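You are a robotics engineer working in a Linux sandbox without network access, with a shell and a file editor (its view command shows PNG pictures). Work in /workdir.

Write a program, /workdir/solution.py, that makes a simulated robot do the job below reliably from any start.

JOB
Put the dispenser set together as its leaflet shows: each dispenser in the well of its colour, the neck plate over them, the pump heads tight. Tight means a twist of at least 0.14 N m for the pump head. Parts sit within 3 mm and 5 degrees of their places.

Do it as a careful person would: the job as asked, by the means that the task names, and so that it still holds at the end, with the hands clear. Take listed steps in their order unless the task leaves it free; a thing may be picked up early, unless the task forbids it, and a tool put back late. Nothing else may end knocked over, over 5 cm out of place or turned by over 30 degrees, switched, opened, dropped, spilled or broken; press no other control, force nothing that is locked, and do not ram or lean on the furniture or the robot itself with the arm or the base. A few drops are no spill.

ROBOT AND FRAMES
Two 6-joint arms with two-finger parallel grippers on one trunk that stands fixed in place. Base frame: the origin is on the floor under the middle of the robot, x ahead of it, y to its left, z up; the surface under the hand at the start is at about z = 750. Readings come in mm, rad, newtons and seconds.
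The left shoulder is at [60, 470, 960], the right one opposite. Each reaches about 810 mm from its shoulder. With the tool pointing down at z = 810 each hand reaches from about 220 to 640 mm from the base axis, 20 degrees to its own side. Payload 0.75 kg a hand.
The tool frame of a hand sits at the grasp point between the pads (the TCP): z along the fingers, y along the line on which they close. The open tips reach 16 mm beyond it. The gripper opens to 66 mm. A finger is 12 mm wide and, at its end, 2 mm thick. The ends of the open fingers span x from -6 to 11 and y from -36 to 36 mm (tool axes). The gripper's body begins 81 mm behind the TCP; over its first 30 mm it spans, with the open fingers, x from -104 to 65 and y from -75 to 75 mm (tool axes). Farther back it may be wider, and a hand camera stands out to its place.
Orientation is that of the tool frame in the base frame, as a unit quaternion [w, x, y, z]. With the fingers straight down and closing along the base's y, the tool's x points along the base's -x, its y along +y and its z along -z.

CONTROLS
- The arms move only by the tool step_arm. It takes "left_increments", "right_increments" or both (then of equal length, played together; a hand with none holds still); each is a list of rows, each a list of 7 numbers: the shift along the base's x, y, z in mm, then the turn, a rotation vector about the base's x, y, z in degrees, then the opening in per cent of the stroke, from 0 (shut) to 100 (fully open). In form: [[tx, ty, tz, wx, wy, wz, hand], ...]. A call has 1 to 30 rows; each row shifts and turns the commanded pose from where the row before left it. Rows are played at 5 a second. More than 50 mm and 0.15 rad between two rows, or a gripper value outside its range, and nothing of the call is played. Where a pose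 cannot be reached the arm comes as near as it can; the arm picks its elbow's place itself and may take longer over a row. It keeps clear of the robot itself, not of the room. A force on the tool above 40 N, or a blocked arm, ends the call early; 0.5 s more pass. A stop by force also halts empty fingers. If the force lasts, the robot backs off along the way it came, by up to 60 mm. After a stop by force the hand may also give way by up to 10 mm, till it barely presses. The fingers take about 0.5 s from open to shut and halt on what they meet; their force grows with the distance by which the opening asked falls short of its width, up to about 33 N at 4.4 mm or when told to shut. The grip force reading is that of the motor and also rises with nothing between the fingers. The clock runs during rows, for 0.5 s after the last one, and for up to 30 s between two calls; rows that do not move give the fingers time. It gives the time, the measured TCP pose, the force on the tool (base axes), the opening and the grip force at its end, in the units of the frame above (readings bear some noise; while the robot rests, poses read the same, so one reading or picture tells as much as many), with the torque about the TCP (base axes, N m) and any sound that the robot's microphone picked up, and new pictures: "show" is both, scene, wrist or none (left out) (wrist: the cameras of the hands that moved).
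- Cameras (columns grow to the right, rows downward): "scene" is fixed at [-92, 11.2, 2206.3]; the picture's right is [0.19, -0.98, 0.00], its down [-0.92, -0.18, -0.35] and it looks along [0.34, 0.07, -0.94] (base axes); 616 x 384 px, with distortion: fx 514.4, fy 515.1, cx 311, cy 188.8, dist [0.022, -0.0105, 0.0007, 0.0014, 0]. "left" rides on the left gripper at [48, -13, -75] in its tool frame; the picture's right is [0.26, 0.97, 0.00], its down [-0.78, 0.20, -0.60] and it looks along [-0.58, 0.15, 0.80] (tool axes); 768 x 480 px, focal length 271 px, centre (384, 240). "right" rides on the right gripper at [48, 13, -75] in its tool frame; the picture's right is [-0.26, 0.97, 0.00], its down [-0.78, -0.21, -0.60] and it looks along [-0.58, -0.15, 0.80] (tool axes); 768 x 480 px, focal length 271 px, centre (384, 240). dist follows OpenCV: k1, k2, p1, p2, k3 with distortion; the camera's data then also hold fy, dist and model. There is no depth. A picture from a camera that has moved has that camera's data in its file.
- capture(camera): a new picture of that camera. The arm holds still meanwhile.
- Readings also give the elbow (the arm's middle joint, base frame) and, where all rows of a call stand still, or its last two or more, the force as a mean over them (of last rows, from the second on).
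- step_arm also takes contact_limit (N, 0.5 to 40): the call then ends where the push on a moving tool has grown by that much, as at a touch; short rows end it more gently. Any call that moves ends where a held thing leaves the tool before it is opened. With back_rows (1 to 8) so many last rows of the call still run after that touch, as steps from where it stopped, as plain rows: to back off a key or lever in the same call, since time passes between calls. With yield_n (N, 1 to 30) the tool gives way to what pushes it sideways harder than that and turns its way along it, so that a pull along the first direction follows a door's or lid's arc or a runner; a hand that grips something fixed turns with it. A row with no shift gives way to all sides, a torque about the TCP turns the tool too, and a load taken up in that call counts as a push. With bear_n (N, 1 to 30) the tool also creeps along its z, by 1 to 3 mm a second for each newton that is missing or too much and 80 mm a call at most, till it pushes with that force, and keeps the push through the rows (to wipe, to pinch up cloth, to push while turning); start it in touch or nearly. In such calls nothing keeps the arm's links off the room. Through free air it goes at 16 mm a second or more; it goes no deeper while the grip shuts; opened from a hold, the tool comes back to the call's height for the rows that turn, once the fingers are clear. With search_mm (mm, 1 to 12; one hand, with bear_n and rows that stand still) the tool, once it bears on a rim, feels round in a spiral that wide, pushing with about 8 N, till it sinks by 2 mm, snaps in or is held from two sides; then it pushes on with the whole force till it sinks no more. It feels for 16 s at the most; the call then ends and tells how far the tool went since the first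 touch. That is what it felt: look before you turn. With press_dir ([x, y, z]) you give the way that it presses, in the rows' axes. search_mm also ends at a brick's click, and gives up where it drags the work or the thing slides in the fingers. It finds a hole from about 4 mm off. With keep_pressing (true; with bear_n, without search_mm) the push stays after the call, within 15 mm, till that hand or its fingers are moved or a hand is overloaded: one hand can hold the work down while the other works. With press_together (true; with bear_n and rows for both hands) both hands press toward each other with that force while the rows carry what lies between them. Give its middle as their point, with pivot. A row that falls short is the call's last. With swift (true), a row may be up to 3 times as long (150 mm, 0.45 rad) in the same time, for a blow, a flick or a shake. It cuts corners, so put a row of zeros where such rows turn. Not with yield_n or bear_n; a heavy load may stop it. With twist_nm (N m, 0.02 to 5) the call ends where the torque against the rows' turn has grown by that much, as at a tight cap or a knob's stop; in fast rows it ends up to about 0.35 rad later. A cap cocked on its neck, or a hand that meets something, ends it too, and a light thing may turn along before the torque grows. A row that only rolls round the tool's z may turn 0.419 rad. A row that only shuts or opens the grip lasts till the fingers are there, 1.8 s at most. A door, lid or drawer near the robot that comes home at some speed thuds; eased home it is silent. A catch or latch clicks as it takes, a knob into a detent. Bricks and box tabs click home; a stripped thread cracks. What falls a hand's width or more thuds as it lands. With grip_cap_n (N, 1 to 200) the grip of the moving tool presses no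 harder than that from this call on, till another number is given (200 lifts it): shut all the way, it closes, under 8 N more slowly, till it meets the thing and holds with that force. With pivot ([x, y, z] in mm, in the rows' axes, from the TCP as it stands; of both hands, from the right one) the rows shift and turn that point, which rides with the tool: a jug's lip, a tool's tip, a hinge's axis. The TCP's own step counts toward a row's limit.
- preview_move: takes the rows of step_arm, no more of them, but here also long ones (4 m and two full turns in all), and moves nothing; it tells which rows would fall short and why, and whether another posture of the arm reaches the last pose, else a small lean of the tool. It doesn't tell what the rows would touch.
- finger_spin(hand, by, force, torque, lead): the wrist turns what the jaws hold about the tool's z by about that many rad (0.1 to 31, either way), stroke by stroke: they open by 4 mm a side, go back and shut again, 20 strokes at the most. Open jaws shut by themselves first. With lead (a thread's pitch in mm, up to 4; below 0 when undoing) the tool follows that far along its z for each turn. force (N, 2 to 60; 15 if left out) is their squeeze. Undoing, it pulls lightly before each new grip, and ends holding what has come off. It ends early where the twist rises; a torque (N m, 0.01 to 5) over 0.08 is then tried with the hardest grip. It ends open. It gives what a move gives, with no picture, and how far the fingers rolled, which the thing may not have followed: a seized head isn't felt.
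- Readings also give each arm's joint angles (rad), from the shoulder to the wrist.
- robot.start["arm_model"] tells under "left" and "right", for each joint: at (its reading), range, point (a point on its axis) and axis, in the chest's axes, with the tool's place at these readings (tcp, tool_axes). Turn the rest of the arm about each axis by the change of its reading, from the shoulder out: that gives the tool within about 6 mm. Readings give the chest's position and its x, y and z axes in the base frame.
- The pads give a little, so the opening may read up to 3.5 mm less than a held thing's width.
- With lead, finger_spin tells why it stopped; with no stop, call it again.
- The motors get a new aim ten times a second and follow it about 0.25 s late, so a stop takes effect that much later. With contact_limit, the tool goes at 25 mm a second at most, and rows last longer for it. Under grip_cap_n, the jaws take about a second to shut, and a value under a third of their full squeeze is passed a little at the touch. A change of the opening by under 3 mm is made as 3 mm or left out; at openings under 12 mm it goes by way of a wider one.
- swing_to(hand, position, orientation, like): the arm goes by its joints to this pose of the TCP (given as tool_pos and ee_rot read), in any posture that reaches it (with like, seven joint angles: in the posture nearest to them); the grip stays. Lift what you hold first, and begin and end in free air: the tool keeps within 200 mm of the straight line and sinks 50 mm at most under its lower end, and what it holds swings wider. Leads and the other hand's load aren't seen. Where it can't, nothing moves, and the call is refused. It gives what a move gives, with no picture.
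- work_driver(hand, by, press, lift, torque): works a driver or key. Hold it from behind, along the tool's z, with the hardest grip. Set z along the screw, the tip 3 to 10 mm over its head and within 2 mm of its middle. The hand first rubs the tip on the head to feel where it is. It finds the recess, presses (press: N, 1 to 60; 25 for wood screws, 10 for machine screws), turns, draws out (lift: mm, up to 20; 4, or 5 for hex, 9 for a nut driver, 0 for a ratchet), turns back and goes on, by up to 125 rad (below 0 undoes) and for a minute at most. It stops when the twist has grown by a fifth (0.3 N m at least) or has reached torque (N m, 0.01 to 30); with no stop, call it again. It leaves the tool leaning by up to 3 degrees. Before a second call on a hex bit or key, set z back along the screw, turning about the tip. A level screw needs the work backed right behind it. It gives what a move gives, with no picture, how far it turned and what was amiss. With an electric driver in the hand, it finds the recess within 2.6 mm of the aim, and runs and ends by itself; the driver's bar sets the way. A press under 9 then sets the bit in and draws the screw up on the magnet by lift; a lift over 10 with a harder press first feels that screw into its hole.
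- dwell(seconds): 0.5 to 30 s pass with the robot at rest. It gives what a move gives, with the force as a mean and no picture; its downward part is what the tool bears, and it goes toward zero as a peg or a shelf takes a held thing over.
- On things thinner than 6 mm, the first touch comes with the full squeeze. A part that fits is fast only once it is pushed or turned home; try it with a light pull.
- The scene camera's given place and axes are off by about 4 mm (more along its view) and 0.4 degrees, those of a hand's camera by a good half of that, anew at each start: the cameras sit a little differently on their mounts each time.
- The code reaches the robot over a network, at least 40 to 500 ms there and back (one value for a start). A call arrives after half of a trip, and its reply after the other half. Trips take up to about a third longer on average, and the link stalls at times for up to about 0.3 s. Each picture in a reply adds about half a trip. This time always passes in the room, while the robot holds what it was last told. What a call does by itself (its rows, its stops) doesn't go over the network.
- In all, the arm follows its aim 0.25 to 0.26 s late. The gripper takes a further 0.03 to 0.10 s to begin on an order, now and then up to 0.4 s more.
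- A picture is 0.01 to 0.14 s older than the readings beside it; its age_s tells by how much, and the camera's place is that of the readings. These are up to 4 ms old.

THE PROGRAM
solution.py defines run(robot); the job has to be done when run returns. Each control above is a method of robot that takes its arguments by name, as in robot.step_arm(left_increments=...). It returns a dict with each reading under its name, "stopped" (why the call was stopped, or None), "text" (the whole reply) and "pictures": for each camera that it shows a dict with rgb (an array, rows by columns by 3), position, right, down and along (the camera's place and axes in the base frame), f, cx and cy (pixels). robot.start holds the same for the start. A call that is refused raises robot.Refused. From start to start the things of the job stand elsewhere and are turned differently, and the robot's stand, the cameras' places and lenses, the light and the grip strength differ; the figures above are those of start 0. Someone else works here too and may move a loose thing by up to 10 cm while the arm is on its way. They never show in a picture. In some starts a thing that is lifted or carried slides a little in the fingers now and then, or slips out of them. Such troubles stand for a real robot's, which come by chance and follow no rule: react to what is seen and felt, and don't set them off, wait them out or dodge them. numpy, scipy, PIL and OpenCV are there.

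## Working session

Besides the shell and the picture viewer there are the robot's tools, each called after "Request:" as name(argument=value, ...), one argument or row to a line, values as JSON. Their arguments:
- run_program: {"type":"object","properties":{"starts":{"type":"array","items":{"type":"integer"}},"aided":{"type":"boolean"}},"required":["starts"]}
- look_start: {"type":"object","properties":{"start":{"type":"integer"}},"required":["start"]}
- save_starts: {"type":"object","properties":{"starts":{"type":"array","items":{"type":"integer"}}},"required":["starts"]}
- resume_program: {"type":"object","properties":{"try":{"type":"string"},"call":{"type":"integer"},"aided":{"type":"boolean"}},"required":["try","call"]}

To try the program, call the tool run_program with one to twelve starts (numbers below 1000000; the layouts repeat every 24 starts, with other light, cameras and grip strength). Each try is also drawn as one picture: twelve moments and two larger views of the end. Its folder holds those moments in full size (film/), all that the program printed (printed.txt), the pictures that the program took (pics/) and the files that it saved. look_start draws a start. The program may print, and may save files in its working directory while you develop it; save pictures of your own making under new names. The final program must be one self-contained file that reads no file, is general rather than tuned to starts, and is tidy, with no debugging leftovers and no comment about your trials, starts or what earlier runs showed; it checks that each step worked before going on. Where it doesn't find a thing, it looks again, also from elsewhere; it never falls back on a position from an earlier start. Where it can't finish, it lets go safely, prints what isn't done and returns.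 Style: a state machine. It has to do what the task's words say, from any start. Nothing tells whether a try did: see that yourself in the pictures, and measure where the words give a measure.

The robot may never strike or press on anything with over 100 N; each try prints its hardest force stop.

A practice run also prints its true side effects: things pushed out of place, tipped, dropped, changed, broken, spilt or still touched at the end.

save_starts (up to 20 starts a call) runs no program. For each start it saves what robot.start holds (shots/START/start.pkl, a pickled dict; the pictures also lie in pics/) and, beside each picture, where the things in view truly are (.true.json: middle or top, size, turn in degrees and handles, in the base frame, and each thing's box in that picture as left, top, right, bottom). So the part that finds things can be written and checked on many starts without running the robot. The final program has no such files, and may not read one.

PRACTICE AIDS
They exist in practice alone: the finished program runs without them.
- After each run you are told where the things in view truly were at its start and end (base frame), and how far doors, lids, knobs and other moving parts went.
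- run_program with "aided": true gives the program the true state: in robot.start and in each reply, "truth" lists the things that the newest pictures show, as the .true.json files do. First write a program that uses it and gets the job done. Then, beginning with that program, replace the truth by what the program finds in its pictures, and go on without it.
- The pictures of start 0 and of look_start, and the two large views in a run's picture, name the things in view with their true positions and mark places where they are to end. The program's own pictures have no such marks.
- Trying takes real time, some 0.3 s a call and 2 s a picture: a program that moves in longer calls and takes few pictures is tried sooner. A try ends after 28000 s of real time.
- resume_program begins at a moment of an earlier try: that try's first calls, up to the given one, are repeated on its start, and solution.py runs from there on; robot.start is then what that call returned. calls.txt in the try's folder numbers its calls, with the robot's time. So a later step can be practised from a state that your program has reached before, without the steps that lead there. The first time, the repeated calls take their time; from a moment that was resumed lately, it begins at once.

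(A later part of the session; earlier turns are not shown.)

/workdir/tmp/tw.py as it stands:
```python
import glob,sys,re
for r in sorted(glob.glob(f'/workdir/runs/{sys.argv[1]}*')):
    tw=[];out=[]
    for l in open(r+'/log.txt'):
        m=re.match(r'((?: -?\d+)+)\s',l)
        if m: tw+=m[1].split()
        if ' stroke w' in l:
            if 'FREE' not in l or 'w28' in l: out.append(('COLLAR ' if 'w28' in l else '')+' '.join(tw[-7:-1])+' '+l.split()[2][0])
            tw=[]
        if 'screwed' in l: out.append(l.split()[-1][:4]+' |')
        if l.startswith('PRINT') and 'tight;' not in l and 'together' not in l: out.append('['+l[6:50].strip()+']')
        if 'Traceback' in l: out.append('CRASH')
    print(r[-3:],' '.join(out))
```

Request:
run_program(
  starts=[247,207,120,122,131,134,152,166,101],
  aided=true,
)

```text
start 247: the program ran to its end; ended at 1826 s after 1184 calls; force stops 0; side effects: none; picture: runs/041_start247/film.png
truly, at the start (base frame, mm): dispenser caddy middle [522.0, 115.0, 779.0], turned -74.0 degrees; shampoo dispenser middle [333.0, 142.0, 814.0], turned -136.0 degrees; shower gel dispenser middle [391.0, 368.0, 772.0], turned -54.0 degrees; body lotion dispenser middle [428.0, 176.0, 814.0], turned -82.0 degrees; neck plate middle [419.0, 48.0, 762.0], turned 89.0 degrees; pump head middle [473.0, -53.0, 770.0], turned 177.0 degrees; pump head middle [330.0, -155.0, 767.0], turned -90.0 degrees; pump head middle [457.0, -225.0, 761.0], turned -113.0 degrees; work board middle [452.0, 50.0, 785.0], turned -90.0 degrees; blue towel middle [437.0, -362.0, 771.0], its own corners [[443.0, -317.0, 753.0], [511.0, -429.0, 753.0], [442.0, -480.0, 758.0], [334.0, -277.0, 754.0]], 29% lying open; dispenser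 set leaflet middle [635.0, 535.0, 883.0], turned -90.0 degrees
truly, at the end (base frame, mm): dispenser caddy middle [437.0, 141.0, 779.0], turned -79.0 degrees; shampoo dispenser middle [425.0, 198.0, 822.0], turned 10.0 degrees; shower gel dispenser middle [437.0, 141.0, 822.0], turned -80.0 degrees; body lotion dispenser middle [448.0, 84.0, 822.0], turned -80.0 degrees; neck plate middle [437.0, 140.0, 858.0], turned -79.0 degrees; pump head middle [441.0, 140.0, 857.0], turned 75.0 degrees; pump head middle [448.0, 89.0, 857.0], turned 179.0 degrees; pump head middle [430.0, 197.0, 857.0], turned 76.0 degrees; blue towel middle [437.0, -362.0, 771.0], its own corners [[443.0, -317.0, 753.0], [511.0, -429.0, 753.0], [442.0, -480.0, 758.0], [334.0, -277.0, 754.0]], 29% lying open; yellow t-shirt middle [423.0, 624.0, 784.0], its own corners (two of the hem, then the upper outer ends) [[327.0, 592.0, 753.0], [419.0, 589.0, 751.0], [492.0, 552.0, 754.0], [389.0, 719.0, 751.0]], the middle of its top edge [518.0, 664.0, 761.0], 23% lying open

start 207: the program ran to its end; ended at 2384 s after 1340 calls; force stops 0; side effects: none; picture: runs/041_start207/film.png
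truly, at the start (base frame, mm): dispenser caddy middle [424.0, 36.0, 779.0], turned 86.0 degrees; shampoo dispenser middle [242.0, 178.0, 814.0], turned 151.0 degrees; shower gel dispenser middle [293.0, 271.0, 814.0], turned -12.0 degrees; body lotion dispenser middle [477.0, 303.0, 812.0], turned -45.0 degrees; neck plate middle [272.0, 23.0, 762.0], turned 99.0 degrees; pump head middle [299.0, -87.0, 770.0], turned -106.0 degrees; pump head middle [284.0, 97.0, 779.0], turned -2.0 degrees; pump head middle [294.0, 21.0, 777.0], turned 16.0 degrees; work board middle [335.0, 82.0, 785.0], turned -91.0 degrees; dispenser set leaflet middle [531.0, 584.0, 883.0], turned -88.0 degrees; white box middle [612.0, -50.0, 825.0], turned -93.0 degrees; blue towel middle [337.0, -312.0, 771.0], its own corners [[343.0, -267.0, 753.0], [411.0, -379.0, 753.0], [342.0, -430.0, 758.0], [234.0, -227.0, 754.0]], 29% lying open; yellow t-shirt middle [323.0, 674.0, 784.0], its own corners (two of the hem, then the upper outer ends) [[227.0, 642.0, 753.0], [319.0, 639.0, 751.0], [392.0, 602.0, 754.0], [289.0, 769.0, 751.0]], the middle of its top edge [418.0, 714.0, 761.0], 23% lying open
truly, at the end (base frame, mm): dispenser caddy middle [385.0, 36.0, 779.0], turned 79.0 degrees; shampoo dispenser middle [373.0, -21.0, 822.0], turned -12.0 degrees; shower gel dispenser middle [385.0, 37.0, 822.0], turned 79.0 degrees; body lotion dispenser middle [397.0, 93.0, 822.0], turned 168.0 degrees; neck plate middle [385.0, 37.0, 858.0], turned -102.0 degrees; pump head middle [373.0, -16.0, 857.0], turned -169.0 degrees; pump head middle [383.0, 41.0, 857.0], turned -157.0 degrees; pump head middle [401.0, 93.0, 857.0], turned 84.0 degrees; blue towel middle [337.0, -312.0, 771.0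], its own corners [[343.0, -267.0, 753.0], [411.0, -379.0, 753.0], [342.0, -430.0, 758.0], [234.0, -227.0, 754.0]], 29% lying open; dispenser set leaflet middle [531.0, 584.0, 883.0], turned -88.0 degrees; yellow t-shirt middle [323.0, 674.0, 784.0], its own corners (two of the hem, then the upper outer ends) [[227.0, 642.0, 753.0], [319.0, 639.0, 751.0], [392.0, 602.0, 754.0], [289.0, 769.0, 751.0]], the middle of its top edge [418.0, 714.0, 761.0], 23% lying open

start 120: the program ran to its end; ended at 2342 s after 1437 calls; force stops 0; side effects: none; picture: runs/041_start120/film.png
truly, at the start (base frame, mm): dispenser caddy middle [483.0, -56.0, 779.0], turned -90.0 degrees; shampoo dispenser middle [536.0, 84.0, 814.0], turned -171.0 degrees; shower gel dispenser middle [398.0, 153.0, 814.0], turned 25.0 degrees; body lotion dispenser middle [514.0, 177.0, 814.0], turned -18.0 degrees; neck plate middle [396.0, 3.0, 762.0], turned -74.0 degrees; pump head middle [398.0, -330.0, 760.0], turned -110.0 degrees; pump head middle [363.0, -84.0, 770.0], turned 159.0 degrees; pump head middle [524.0, -306.0, 769.0], turned 160.0 degrees; work board middle [438.0, -56.0, 785.0], turned -90.0 degrees; dispenser set leaflet middle [642.0, 449.0, 883.0], turned -89.0 degrees; yellow t-shirt middle [423.0, 524.0, 784.0], its own corners (two of the hem, then the upper outer ends) [[327.0, 492.0, 753.0], [419.0, 489.0, 751.0], [492.0, 452.0, 754.0], [389.0, 619.0, 751.0]], the middle of its top edge [518.0, 564.0, 761.0], 23% lying open; blue towel middle [437.0, -462.0, 771.0], its own corners [[443.0, -417.0, 753.0], [511.0, -529.0, 753.0], [442.0, -580.0, 758.0], [334.0, -377.0, 754.0]], 29% lying open
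truly, at the end (base frame, mm): dispenser caddy middle [378.0, 22.0, 779.0], turned -93.0 degrees; shampoo dispenser middle [381.0, 80.0, 822.0], turned 85.0 degrees; shower gel dispenser middle [378.0, 21.0, 822.0], turned -93.0 degrees; body lotion dispenser middle [375.0, -36.0, 822.0], turned -4.0 degrees; neck plate middle [378.0, 21.0, 858.0], turned -94.0 degrees; pump head middle [382.0, 84.0, 857.0], turned 176.0 degrees; pump head middle [378.0, 26.0, 857.0], turned 176.0 degrees; pump head middle [372.0, -32.0, 857.0], turned -142.0 degrees; yellow t-shirt middle [423.0, 524.0, 784.0], its own corners (two of the hem, then the upper outer ends) [[327.0, 492.0, 753.0], [419.0, 489.0, 751.0], [492.0, 452.0, 754.0], [389.0, 619.0, 751.0]], the middle of its top edge [518.0, 564.0, 761.0], 23% lying open; blue towel middle [437.0, -462.0, 771.0], its own corners [[443.0, -417.0, 753.0], [511.0, -529.0, 753.0], [442.0, -580.0, 758.0], [331.0, -376.0, 753.0]], 28% lying open; dispenser set leaflet middle [642.0, 449.0, 883.0], turned -89.0 degrees

start 122: the program ran to its end; ended at 1779 s after 1091 calls; force stops 0; side effects: none; picture: runs/041_start122/film.png
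truly, at the start (base frame, mm): dispenser caddy middle [395.0, 105.0, 779.0], turned -103.0 degrees; shampoo dispenser middle [404.0, 243.0, 814.0], turned 35.0 degrees; shower gel dispenser middle [269.0, 244.0, 814.0], turned -91.0 degrees; body lotion dispenser middle [280.0, 357.0, 772.0], turned -20.0 degrees; neck plate middle [264.0, 85.0, 762.0], turned 75.0 degrees; pump head middle [276.0, -127.0, 771.0], turned -92.0 degrees; pump head middle [427.0, -52.0, 770.0], turned -3.0 degrees; pump head middle [347.0, -71.0, 770.0], turned -36.0 degrees; work board middle [347.0, 47.0, 785.0], turned -91.0 degrees; white box middle [612.0, -100.0, 825.0], turned -93.0 degrees; blue towel middle [337.0, -362.0, 771.0], its own corners [[343.0, -317.0, 753.0], [411.0, -429.0, 753.0], [342.0, -480.0, 758.0], [234.0, -277.0, 754.0]], 29% lying open; dispenser set leaflet middle [526.0, 559.0, 883.0], turned -90.0 degrees; yellow t-shirt middle [323.0, 624.0, 784.0], its own corners (two of the hem, then the upper outer ends) [[227.0, 592.0, 753.0], [319.0, 589.0, 751.0], [392.0, 552.0, 754.0], [289.0, 719.0, 751.0]], the middle of its top edge [418.0, 664.0, 761.0], 23% lying open
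truly, at the end (base frame, mm): dispenser caddy middle [394.0, 105.0, 779.0], turned -104.0 degrees; shampoo dispenser middle [408.0, 162.0, 822.0], turned -105.0 degrees; shower gel dispenser middle [395.0, 106.0, 822.0], turned 166.0 degrees; body lotion dispenser middle [381.0, 49.0, 822.0], turned -105.0 degrees; neck plate middle [395.0, 105.0, 858.0], turned 77.0 degrees; pump head middle [409.0, 157.0, 857.0], turned 13.0 degrees; pump head middle [383.0, 53.0, 857.0], turned 145.0 degrees; pump head middle [398.0, 108.0, 857.0], turned 123.0 degrees; blue towel middle [337.0, -362.0, 771.0], its own corners [[343.0, -317.0, 753.0], [411.0, -429.0, 753.0], [342.0, -480.0, 758.0], [234.0, -277.0, 754.0]], 29% lying open; yellow t-shirt middle [323.0, 624.0, 784.0], its own corners (two of the hem, then the upper outer ends) [[227.0, 592.0, 753.0], [319.0, 589.0, 751.0], [392.0, 552.0, 754.0], [289.0, 719.0, 751.0]], the middle of its top edge [418.0, 664.0, 761.0], 23% lying open; dispenser set leaflet middle [526.0, 559.0, 883.0], turned -90.0 degrees

start 131: the program ran to its end; ended at 2485 s after 1384 calls; force stops 0; side effects: none; picture: runs/041_start131/film.png
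truly, at the start (base frame, mm): dispenser caddy middle [397.0, 0.0, 779.0], turned -90.0 degrees; shampoo dispenser middle [537.0, 54.0, 772.0], turned -6.0 degrees; shower gel dispenser middle [456.0, 214.0, 814.0], turned 43.0 degrees; body lotion dispenser middle [341.0, 215.0, 814.0], turned 28.0 degrees; neck plate middle [249.0, -7.0, 762.0], turned 89.0 degrees; pump head middle [286.0, -272.0, 763.0], turned -109.0 degrees; pump head middle [290.0, 60.0, 770.0], turned 86.0 degrees; pump head middle [341.0, -144.0, 770.0], turned 118.0 degrees; work board middle [352.0, 0.0, 785.0], turned -90.0 degrees; dispenser set leaflet middle [525.0, 511.0, 883.0], turned -90.0 degrees; white box middle [612.0, -150.0, 825.0], turned -93.0 degrees; yellow t-shirt middle [323.0, 574.0, 784.0], its own corners (two of the hem, then the upper outer ends) [[227.0, 542.0, 753.0], [319.0, 539.0, 751.0], [392.0, 502.0, 754.0], [289.0, 669.0, 751.0]], the middle of its top edge [418.0, 614.0, 761.0], 23% lying open; blue towel middle [337.0, -412.0, 771.0], its own corners [[343.0, -367.0, 753.0], [411.0, -479.0, 753.0], [342.0, -530.0, 758.0], [234.0, -327.0, 754.0]], 29% lying open; thick USB cable middle [720.0, 66.0, 759.0]
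truly, at the end (base frame, mm): dispenser caddy middle [378.0, 25.0, 779.0], turned -93.0 degrees; shampoo dispenser middle [381.0, 83.0, 822.0], turned 176.0 degrees; shower gel dispenser middle [378.0, 25.0, 822.0], turned -93.0 degrees; body lotion dispenser middle [375.0, -32.0, 822.0], turned -94.0 degrees; neck plate middle [378.0, 26.0, 858.0], turned -92.0 degrees; pump head middle [385.0, 81.0, 857.0], turned 57.0 degrees; pump head middle [381.0, 28.0, 857.0], turned 136.0 degrees; pump head middle [377.0, -37.0, 857.0], turned 25.0 degrees; blue towel middle [337.0, -412.0, 771.0], its own corners [[343.0, -367.0, 753.0], [411.0, -479.0, 753.0], [342.0, -530.0, 758.0], [234.0, -327.0, 754.0]], 29% lying open; yellow t-shirt middle [323.0, 574.0, 784.0], its own corners (two of the hem, then the upper outer ends) [[227.0, 542.0, 753.0], [319.0, 539.0, 751.0], [392.0, 502.0, 754.0], [289.0, 669.0, 751.0]], the middle of its top edge [418.0, 614.0, 761.0], 23% lying open; dispenser set leaflet middle [525.0, 511.0, 883.0], turned -90.0 degrees

start 134: the program ran to its end; ended at 1683 s after 1124 calls; force stops 0; side effects: none; picture: runs/041_start134/film.png
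truly, at the start (base frame, mm): dispenser caddy middle [397.0, -50.0, 779.0], turned -90.0 degrees; shampoo dispenser middle [342.0, 117.0, 814.0], turned 18.0 degrees; shower gel dispenser middle [257.0, 120.0, 814.0], turned -50.0 degrees; body lotion dispenser middle [354.0, 191.0, 814.0], turned 0.0 degrees; neck plate middle [298.0, -189.0, 762.0], turned -2.0 degrees; pump head middle [230.0, -115.0, 770.0], turned 125.0 degrees; pump head middle [246.0, -231.0, 784.0], turned -150.0 degrees; pump head middle [370.0, -328.0, 762.0], turned -113.0 degrees; blue towel middle [337.0, -462.0, 771.0], its own corners [[343.0, -417.0, 753.0], [411.0, -529.0, 753.0], [342.0, -580.0, 758.0], [234.0, -377.0, 754.0]], 29% lying open; work board middle [352.0, -50.0, 785.0], turned -90.0 degrees; white box middle [612.0, -200.0, 825.0], turned -93.0 degrees
truly, at the end (base frame, mm): dispenser caddy middle [397.0, -50.0, 779.0], turned -90.0 degrees; shampoo dispenser middle [398.0, 8.0, 822.0], turned 178.0 degrees; shower gel dispenser middle [398.0, -49.0, 822.0], turned 180.0 degrees; body lotion dispenser middle [397.0, -108.0, 822.0], turned -2.0 degrees; neck plate middle [398.0, -50.0, 858.0], turned 89.0 degrees; pump head middle [400.0, 12.0, 857.0], turned 149.0 degrees; pump head middle [400.0, -45.0, 857.0], turned 157.0 degrees; pump head middle [400.0, -105.0, 857.0], turned 130.0 degrees; blue towel middle [337.0, -462.0, 771.0], its own corners [[343.0, -417.0, 753.0], [411.0, -529.0, 753.0], [342.0, -580.0, 758.0], [234.0, -377.0, 754.0]], 29% lying open; yellow t-shirt middle [323.0, 524.0, 784.0], its own corners (two of the hem, then the upper outer ends) [[227.0, 492.0, 753.0], [319.0, 489.0, 751.0], [392.0, 452.0, 754.0], [289.0, 619.0, 751.0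]], the middle of its top edge [418.0, 564.0, 761.0], 23% lying open; dispenser set leaflet middle [533.0, 451.0, 883.0], turned -91.0 degrees; work board middle [352.0, -50.0, 785.0], turned -90.0 degrees

start 152: the program ran to its end; ended at 1976 s after 1266 calls; force stops 0; side effects: none; picture: runs/041_start152/film.png
truly, at the start (base frame, mm): dispenser caddy middle [430.0, -44.0, 779.0], turned -91.0 degrees; shampoo dispenser middle [437.0, 89.0, 814.0], turned 93.0 degrees; shower gel dispenser middle [567.0, 59.0, 772.0], turned -44.0 degrees; body lotion dispenser middle [359.0, 151.0, 814.0], turned 148.0 degrees; neck plate middle [306.0, 1.0, 762.0], turned 100.0 degrees; pump head middle [330.0, -266.0, 814.0], turned 169.0 degrees; pump head middle [381.0, -201.0, 774.0], turned 61.0 degrees; pump head middle [369.0, -66.0, 770.0], turned -3.0 degrees; work board middle [385.0, -43.0, 785.0], turned -91.0 degrees; blue towel middle [387.0, -462.0, 771.0], its own corners [[393.0, -417.0, 753.0], [461.0, -529.0, 753.0], [392.0, -580.0, 758.0], [284.0, -377.0, 754.0]], 29% lying open; white box middle [662.0, -200.0, 825.0], turned -93.0 degrees
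truly, at the end (base frame, mm): dispenser caddy middle [399.0, -31.0, 779.0], turned -79.0 degrees; shampoo dispenser middle [387.0, 26.0, 822.0], turned -170.0 degrees; shower gel dispenser middle [399.0, -30.0, 822.0], turned 101.0 degrees; body lotion dispenser middle [410.0, -88.0, 822.0], turned 100.0 degrees; neck plate middle [399.0, -30.0, 858.0], turned 102.0 degrees; pump head middle [397.0, -26.0, 857.0], turned -150.0 degrees; pump head middle [391.0, 29.0, 857.0], turned 130.0 degrees; pump head middle [406.0, -87.0, 857.0], turned -100.0 degrees; yellow t-shirt middle [373.0, 524.0, 784.0], its own corners (two of the hem, then the upper outer ends) [[277.0, 492.0, 753.0], [369.0, 489.0, 751.0], [442.0, 452.0, 754.0], [339.0, 619.0, 751.0]], the middle of its top edge [468.0, 564.0, 761.0], 23% lying open; blue towel middle [387.0, -462.0, 771.0], its own corners [[393.0, -417.0, 753.0], [461.0, -529.0, 753.0], [392.0, -580.0, 758.0], [284.0, -377.0, 754.0]], 29% lying open; dispenser set leaflet middle [587.0, 456.0, 883.0], turned -92.0 degrees

start 166: the program ran to its end; ended at 2095 s after 1313 calls; force stops 0; side effects: none; picture: runs/041_start166/film.png
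truly, at the start (base frame, mm): dispenser caddy middle [397.0, 100.0, 779.0], turned -90.0 degrees; shampoo dispenser middle [345.0, 345.0, 814.0], turned 147.0 degrees; shower gel dispenser middle [537.0, 249.0, 772.0], turned 111.0 degrees; body lotion dispenser middle [309.0, 259.0, 814.0], turned 151.0 degrees; neck plate middle [248.0, 99.0, 762.0], turned -108.0 degrees; pump head middle [424.0, -173.0, 761.0], turned -104.0 degrees; pump head middle [252.0, 90.0, 782.0], turned -35.0 degrees; pump head middle [444.0, -52.0, 770.0], turned -105.0 degrees; work board middle [352.0, 100.0, 785.0], turned -90.0 degrees; white box middle [612.0, -50.0, 825.0], turned -93.0 degrees; dispenser set leaflet middle [534.0, 579.0, 883.0], turned -90.0 degrees; blue towel middle [337.0, -312.0, 771.0], its own corners [[343.0, -267.0, 753.0], [411.0, -379.0, 753.0], [342.0, -430.0, 758.0], [234.0, -227.0, 754.0]], 29% lying open; yellow t-shirt middle [323.0, 674.0, 784.0], its own corners (two of the hem, then the upper outer ends) [[227.0, 642.0, 753.0], [319.0, 639.0, 751.0], [392.0, 602.0, 754.0], [289.0, 769.0, 751.0]], the middle of its top edge [418.0, 714.0, 761.0], 23% lying open
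truly, at the end (base frame, mm): dispenser caddy middle [369.0, 125.0, 779.0], turned -86.0 degrees; shampoo dispenser middle [365.0, 183.0, 822.0], turned -178.0 degrees; shower gel dispenser middle [369.0, 125.0, 822.0], turned 94.0 degrees; body lotion dispenser middle [374.0, 67.0, 822.0], turned 4.0 degrees; neck plate middle [370.0, 124.0, 858.0], turned -86.0 degrees; pump head middle [374.0, 71.0, 857.0], turned 177.0 degrees; pump head middle [368.0, 129.0, 857.0], turned -161.0 degrees; pump head middle [368.0, 179.0, 857.0], turned 39.0 degrees; blue towel middle [337.0, -312.0, 771.0], its own corners [[343.0, -267.0, 753.0], [411.0, -379.0, 753.0], [342.0, -430.0, 758.0], [234.0, -227.0, 754.0]], 29% lying open; dispenser set leaflet middle [534.0, 579.0, 883.0], turned -90.0 degrees; yellow t-shirt middle [323.0, 674.0, 784.0], its own corners (two of the hem, then the upper outer ends) [[227.0, 642.0, 753.0], [319.0, 639.0, 751.0], [392.0, 602.0, 754.0], [289.0, 769.0, 751.0]], the middle of its top edge [418.0, 714.0, 761.0], 23% lying open

start 101: the program ran to its end; ended at 1757 s after 1224 calls; force stops 0; side effects: none; picture: runs/041_start101/film.png
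truly, at the start (base frame, mm): dispenser caddy middle [387.0, -34.0, 779.0], turned -103.0 degrees; shampoo dispenser middle [307.0, 115.0, 814.0], turned 89.0 degrees; shower gel dispenser middle [435.0, 108.0, 814.0], turned -132.0 degrees; body lotion dispenser middle [413.0, 207.0, 814.0], turned 162.0 degrees; neck plate middle [242.0, 18.0, 762.0], turned -90.0 degrees; pump head middle [285.0, -96.0, 770.0], turned -3.0 degrees; pump head middle [283.0, 14.0, 769.0], turned -5.0 degrees; pump head middle [436.0, -260.0, 767.0], turned 40.0 degrees; work board middle [352.0, 0.0, 785.0], turned -90.0 degrees; blue towel middle [337.0, -412.0, 771.0], its own corners [[343.0, -367.0, 753.0], [411.0, -479.0, 753.0], [342.0, -530.0, 758.0], [234.0, -327.0, 754.0]], 29% lying open; white box middle [612.0, -150.0, 825.0], turned -93.0 degrees
truly, at the end (base frame, mm): dispenser caddy middle [387.0, -34.0, 779.0], turned -103.0 degrees; shampoo dispenser middle [400.0, 23.0, 822.0], turned 76.0 degrees; shower gel dispenser middle [388.0, -34.0, 822.0], turned -103.0 degrees; body lotion dispenser middle [374.0, -90.0, 822.0], turned 166.0 degrees; neck plate middle [387.0, -34.0, 858.0], turned -103.0 degrees; pump head middle [377.0, -87.0, 857.0], turned 146.0 degrees; pump head middle [388.0, -29.0, 857.0], turned 175.0 degrees; pump head middle [403.0, 20.0, 857.0], turned 51.0 degrees; blue towel middle [337.0, -412.0, 771.0], its own corners [[343.0, -367.0, 753.0], [411.0, -479.0, 753.0], [342.0, -530.0, 758.0], [234.0, -327.0, 754.0]], 29% lying open; yellow t-shirt middle [323.0, 574.0, 784.0], its own corners (two of the hem, then the upper outer ends) [[227.0, 542.0, 753.0], [319.0, 539.0, 751.0], [392.0, 502.0, 754.0], [289.0, 669.0, 751.0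]], the middle of its top edge [418.0, 614.0, 761.0], 23% lying open; dispenser set leaflet middle [535.0, 485.0, 883.0], turned -90.0 degrees
```

```bash
cd /workdir; python3 tmp/tw.py 041
```

```text
101 17 17 10 20 19 21 S COLLAR 17 27 29 T z857 | 22 17 17 19 18 S COLLAR 21 26 24 T z857 | 18 13 20 20 15 S COLLAR 23 27 27 T z857 |
120 [SLIDE: the caddy is not where it was] [LOWER: the caddy is not where it was] 11 15 13 13 15 14 S COLLAR 24 27 25 T z857 | 13 19 13 19 21 29 T z857 | 4 12 19 22 20 19 S COLLAR 20 24 25 T z857 |
122 5 22 18 17 18 17 S COLLAR 23 27 27 T z857 | 3 6 4 25 24 19 T z857 | 7 21 17 17 24 13 S COLLAR 26 25 44 T z857 |
131 9 23 18 19 25 19 S COLLAR 27 27 37 T z857 | [CARRY: the left arm was stopped: stopped in] 9 18 22 17 17 22 S [SCREW: the pump head did not screw down tigh] 17 22 23 21 28 S COLLAR 24 25 29 T z857 | 11 26 17 23 27 34 T z857 |
134 8 8 10 24 23 26 T z857 | 13 20 26 22 19 29 S COLLAR 25 27 35 T z857 | 26 24 27 T z857 |
152 5 16 19 17 15 15 S COLLAR 23 27 27 T z857 | [LIFT: the right arm was stopped: stopped in] 21 11 19 13 20 21 S COLLAR 22 23 27 T z857 | 7 20 13 17 26 18 S COLLAR 24 31 T z857 |
166 [CARRY: the left arm was stopped: stopped in] [PICK: the teal dispenser has been moved] 3 13 16 22 24 19 S COLLAR 26 26 19 T z857 | 10 21 17 17 21 18 S COLLAR 24 24 27 T z857 | 20 20 22 15 20 S COLLAR 26 31 T z857 |
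207 11 20 17 14 20 22 S COLLAR 26 29 T z857 | 5 8 15 18 23 15 S COLLAR 22 28 T z857 | 8 20 24 18 17 21 S COLLAR 26 28 T z857 |
247 [SLIDE: the caddy is not where it was] 17 18 11 19 11 27 T z857 | 7 18 20 19 14 18 S COLLAR 19 29 T z857 | -1 18 20 21 16 16 S COLLAR 20 23 27 T z857 |
```

```bash
cd /workdir && cat mk.sh && diff -r src bak/src15 | head -40; ./mk.sh final && cp solution.py bak/final15.py && wc -l solution.py && awk 'length>120' solution.py | head; grep -n -i "DEV\|trial\|debug\|open(\|truth" solution.py | head -20; python3 -c "import ast;ast.parse(open('solution.py').read())"; python3 -m pyflakes solution.py 2>&1 | head; free -g; df -h /workdir
```

```text
#!/bin/sh
# dev build; "./mk.sh final" gives the plain program
cd /workdir
if [ "$1" = final ]; then cat src/*.py | grep -v '# DEV' > solution.py; else cat src/*.py dev/wrap.py "$@" > solution.py; fi
python3 -m py_compile solution.py
diff -r src/l_job.py bak/src15/l_job.py
226c226
<                     print(f"A pump head is tight; its last twist read {over_free_turning(twists)[-1]:.2f} N m.")
---
>                     print(f"A pump head is tight, with a twist of {over_free_turning(twists)[-2:].mean():.2f} N m.")
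2340 solution.py
python3.13: No module named pyflakes
               total        used        free      shared  buff/cache   available
Mem:               3           0           2           0           0           3
Swap:              0           0           0
Filesystem      Size  Used Avail Use% Mounted on
/dev/vda        252G   19G   63G  24% /
```

```bash
cd /workdir && cat src/l_job.py | sed -n 1,420p
```

```text
# ------------------------------------------------------- the state machine

State = enum.Enum("State", "SURVEY CHOOSE PICK LIFT CARRY LOWER RELEASE SLIDE SETTLE SCREW CHECK "
                           "RECOVER LOOK_AGAIN PUT_BACK GIVE_UP END")
Feel = enum.Enum("Feel", "FREE SLIPPING TIGHT")

# For a number of last readings, the mean twist (N m) over that of turning freely that means tight.
TIGHT_TWISTS = {1: 0.24, 3: 0.19}
STIFF_TWIST = 0.08
MOST_SETBACKS, MOST_STATES, MOST_ATTEMPTS = 25, 350, 3


def over_free_turning(twists):
    """Twist readings less the friction that the first of them show."""
    return np.array(twists) - np.clip(np.median(twists[:12]), 0, 0.06)


class Job:
    """Each state is a method that does one step, checks it and names the next state."""

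    def __init__(self, robot):
        self.robot, self.room, calibration = robot, Room(), Calibration()
        self.arms = [Arm(robot, side, calibration, self.room) for side in SIDES]
        self.arms[0].other, self.arms[1].other = self.arms[::-1]
        self.eyes = Eyes(self.arms, self.room, calibration)
        self.planner = Planner(self.arms, self.room)
        self.move = self.taken_at = self.pump = None
        self.tight, self.setbacks, self.attempts = set(), 0, 0

    def run(self, state=State.SURVEY):
        for count in itertools.count():
            if state is State.END:
                return
            if count > MOST_STATES or self.setbacks > MOST_SETBACKS:
                state = State.GIVE_UP
            try:
                state = getattr(self, state.name.lower())()
            except (Setback, self.robot.Refused, ValueError, IndexError) as trouble:
                print(f"{state.name}: {trouble}")
                self.setbacks += 3 if state in (State.SURVEY, State.LOOK_AGAIN) else 1
                state = State.END if state is State.GIVE_UP else State.RECOVER

    def glance(self):
        return [arm.look() for arm in self.arms]

    def survey(self):
        self.eyes.take_stock(self.eyes.survey(self.glance()))
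        return State.CHOOSE

    def choose(self):
        room = self.room
        self.tight &= {room.well_under(pump) for pump in room.pumps if room.on_neck(pump)}
        for self.pump in room.pumps:
            if room.on_neck(self.pump) and room.well_under(self.pump) not in self.tight:
                self.eyes.inspect(self.eyes.nearer_arm(self.pump), self.pump)
                return State.SCREW if room.sits(self.pump) else State.SETTLE
        if not room.loose():
            return State.CHECK
        self.move, self.attempts = self.planner.next_move(), 0
        return State.PICK

    def grasp(self):
        """The move's grasp on the part as it is now known to lie; a pump head's roll makes no odds."""
        at = self.move.part.pose
        if isinstance(self.move.part, Pump):
            at = pose(at[:3, 3], frame(at[:3, 2], self.move.origin[:3, 1]))
        return at @ inv(self.move.hold)

    def pick(self):
        move, arm, part = self.move, self.move.arm, self.move.part
        views = self.eyes.inspect(arm, part)
        if size(gap(move.origin @ inv(move.hold), self.grasp())) > 5:
            self.setbacks += 0.2
            return State.CHOOSE
        arm.asked_opening = move.opening
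        arm.travel(backed(self.grasp(), APPROACH))
        view = arm.look()
        self.eyes.confirm(part, view)
        self.eyes.keep_track(views + [view], part)
        if arm.glide(self.grasp()) > 5:
            raise Setback(f"the hand did not get to the {part.name}")
        arm.take(part, move.width)
        self.taken_at = arm.tool
        return State.SLIDE if move.use is Use.DRAG else State.LIFT

    def lift(self):
        arm = self.move.arm
        self.attempts += 1
        arm.lift()
        self.eyes.measure_hold(arm, [arm.look()])
        move = self.attempts <= MOST_ATTEMPTS and self.planner.with_load(self.move)
        self.move = move or self.move
        return State.CARRY if move else State.PUT_BACK

    def over_goal(self, rise):
        return shifted(self.move.goal, rise * Z) @ inv(self.move.arm.hold)

    def stops(self):
        return self.move.part.STOPS if self.move.use is Use.SEAT else Part.STOPS

    def carry(self):
        """Brings the load over its goal, and the other hand's camera to where it sees it go down."""
        arm, part, stops = self.move.arm, self.move.part, self.stops()
        arm.other.park()
        arm.travel(self.over_goal(stops[0] + RUN_UP))
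        arm.claims = [self.over_goal(0), backed(self.over_goal(0), APPROACH)]
        low = self.over_goal(stops[-1])
        screens = [*self.room.known(), *arm_bodies(arm.side, low, arm.opening)]
        self.eyes.examine(arm.other, apply(self.move.goal, part.RIM), screens, [(low @ arm.mount)[:3, 3]], margin=45)
        return State.LOWER

    def sight(self):
        """Measures the load and its seat with both cameras."""
        move, views = self.move, self.glance()
        self.eyes.measure_hold(move.arm, views)
        if move.use is Use.SEAT:
            self.move = move._replace(goal=self.eyes.sight_seat(move.part, move.goal, views))

    def lower(self):
        """Lines the load up and lets it down; if it meets something on the way, it is lifted for a new try."""
        arm, part = self.move.arm, self.move.part
        for rise in self.stops():
            for _ in range(3):
                if arm.glide(self.over_goal(rise + RUN_UP), tolerance=2) > 8:
                    return State.LIFT
                self.sight()
                if not self.planner.still_works(self.move):
                    return State.LIFT
                if norm(arm.miss(self.over_goal(rise + RUN_UP))[0]) < 4:
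                    break
            arm.glide(self.over_goal(rise), tolerance=0.9)
        if arm.glide(self.over_goal(2.5 if self.move.use is Use.SEAT else 1.5), stride=8, tolerance=1.4) < 8:
            return State.RELEASE
        self.eyes.measure_hold(arm, self.glance())
        arrived = self.room.caught(part) or norm(part.place - self.move.goal[:3, 3]) < 6
        return State.RELEASE if arrived else State.LIFT

    def release(self):
        """Lets go; a piece that has caught on its seat's rim is first shoved to and fro."""
        room, arm, part, width = self.room, self.move.arm, self.move.part, self.move.width
        if self.move.use is Use.SEAT:
            arm.grip(width + 6)
            arm.load = None
            for _ in range(3):
                if self.eyes.refit(part, self.glance(), freedom(2, 3, 4)) > FAIR and room.sits(part):
                    break
                arm.jiggle(width)
            arm.grip(width + RELEASE)
        arm.let_go()
        views = self.glance()
        if self.eyes.refit(part, views, freedom(4, 4)) > GOOD:
            self.eyes.keep_track(views)
        else:
            self.eyes.inspect(arm, part)
        return State.CHOOSE

    def slide(self):
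        """Draws the set, or a bottle that cannot be lifted where it lies, to a better place."""
        arm, part = self.move.arm, self.move.part
        arm.load = None
        try:
            if arm.drag(shifted(self.move.goal, 3 * Z) @ inv(arm.hold)) > 12:
                self.setbacks += 1
        finally:
            where = arm.tool @ arm.hold
            self.room.shift(part, shifted(where, (part.pose - where)[2, 3] * Z))
        arm.let_go()
        self.eyes.inspect(arm, part)
        return State.CHOOSE

    def straddle(self, width):
        """Brings the fingers down on both sides of the pump head's collar or of its top."""
        arm = self.eyes.nearer_arm(self.pump)
        tool = self.planner.straddle(arm, self.pump, width)
        arm.asked_opening = width + RELEASE
        arm.travel(backed(tool, 45))
        self.eyes.confirm(self.pump, arm.look())
        if arm.glide(tool, tolerance=0.9) > 5:
            raise Setback("the hand did not get round the pump head")
        return arm

    def settle(self):
        """Shoves a cocked pump head to and fro, so that it drops onto its thread."""
        arm = self.straddle(Pump.COLLAR)
        arm.grip(Pump.COLLAR + 6)
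        arm.jiggle(Pump.COLLAR)
        arm.let_go()
        self.setbacks += 0.5
        return State.CHOOSE

    def stroke(self, width, twists):
        """Turns the pump head by its top or collar, at most as far as the wrist goes; tells how it then feels."""
        pump, arm = self.pump, self.straddle(width)
        arm.pinch(pump, width)
        short, long = (0.1, 0.25) if width == Pump.HEAD else (0.06, 0.12)
        start, first, step, feel = arm.joints[5], len(twists), short, Feel.FREE
        while feel is Feel.FREE and arm.joints[5] < HIGHEST[5] - 0.2:
            twists.append(arm.roll(min(step, HIGHEST[5] - 0.12 - arm.joints[5])))
            extra = over_free_turning(twists)[first:]
            step = short if extra[-1] > STIFF_TWIST else long
            if any(extra[-count:].sum() > count * twist for count, twist in TIGHT_TWISTS.items()):
                feel = Feel.TIGHT
            elif np.sum(extra > STIFF_TWIST) >= 5:
                feel = Feel.SLIPPING
        arm.roll(-0.02)
        turn = start - arm.joints[5]
        pump.pose = pump.pose @ pose(turn * THREAD_PITCH / (2 * np.pi) * Z, spin(2, turn))
        arm.let_go()
        return feel

    def screw(self):
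        """Screws a pump head down by its top, and sees that it has sunk along its thread.

        Should the fingers slip there before it is tight, they take it by the wider collar.
        """
        room, pump, twists, width = self.room, self.pump, [], Pump.HEAD
        for _ in range(8):
            feel = self.stroke(width, twists)
            if over_free_turning(twists).max() > STIFF_TWIST or room.offset(pump)[2] < -THREAD_LENGTH - 1:
                self.eyes.inspect(self.eyes.nearer_arm(pump), pump)
            if not room.sits(pump):
                break
            if feel is not Feel.FREE and room.offset(pump)[2] < -THREAD_LENGTH / 2:
                if feel is Feel.TIGHT:
                    self.tight.add(room.well_under(pump))
                    print(f"A pump head is tight; its last twist read {over_free_turning(twists)[-1]:.2f} N m.")
                    return State.CHOOSE
                width = Pump.COLLAR
        raise Setback("the pump head did not screw down tight")

    def check(self):
        room = self.room
        views = [view for arm in self.arms for view in self.eyes.look_at(room.plate, arm)]
        self.eyes.keep_track(views, room.caddy, room.plate, *room.pumps)
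        if self.undone():
            raise Setback("; ".join(self.undone()))
        for arm in self.arms:
            arm.park()
        print("The dispenser set is put together.")
        return State.END

    def recover(self):
        """Brings the hands clear, and first a part that is being carried back to where it was."""
        for arm in self.arms:
            arm.claims = []
            if arm.load in self.room.loose():
                arm.grip(0)
                if arm.holding():
                    return State.PUT_BACK
                arm.load.pose = None
            if arm.asked_opening < FULL_OPENING:
                arm.let_go()
        return State.SURVEY if self.eyes.cloud is None else State.LOOK_AGAIN

    def look_again(self):
        self.room.unsure = True
        for arm in self.arms:
            arm.withdraw()
        self.eyes.take_stock(self.eyes.tour_board())
        return State.CHOOSE

    def put_back(self):
        arm = self.move.arm
        arm.withdraw()
        arm.other.park()
        arm.travel(shifted(self.taken_at, 45 * Z))
        arm.glide(self.taken_at, stride=6, tolerance=1.5)
        arm.let_go()
        self.move.part.pose = self.move.origin
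        self.setbacks += 0.5
        return State.LOOK_AGAIN

    def undone(self):
        return ([f"a {part.name} is not in its place" for part in self.room.pieces if not self.room.sits(part)]
                + ["a pump head is not tight"] * (len(WELLS) - len(self.tight)))

    def give_up(self):
        print("Not done: " + "; ".join(self.undone() or ["the last check"]))
        if any(arm.holding() for arm in self.arms):
            self.put_back()
        for arm in self.arms:
            if arm.asked_opening < FULL_OPENING:
                arm.let_go()
            arm.park()
        return State.END


def run(robot):
    Job(robot).run()
```

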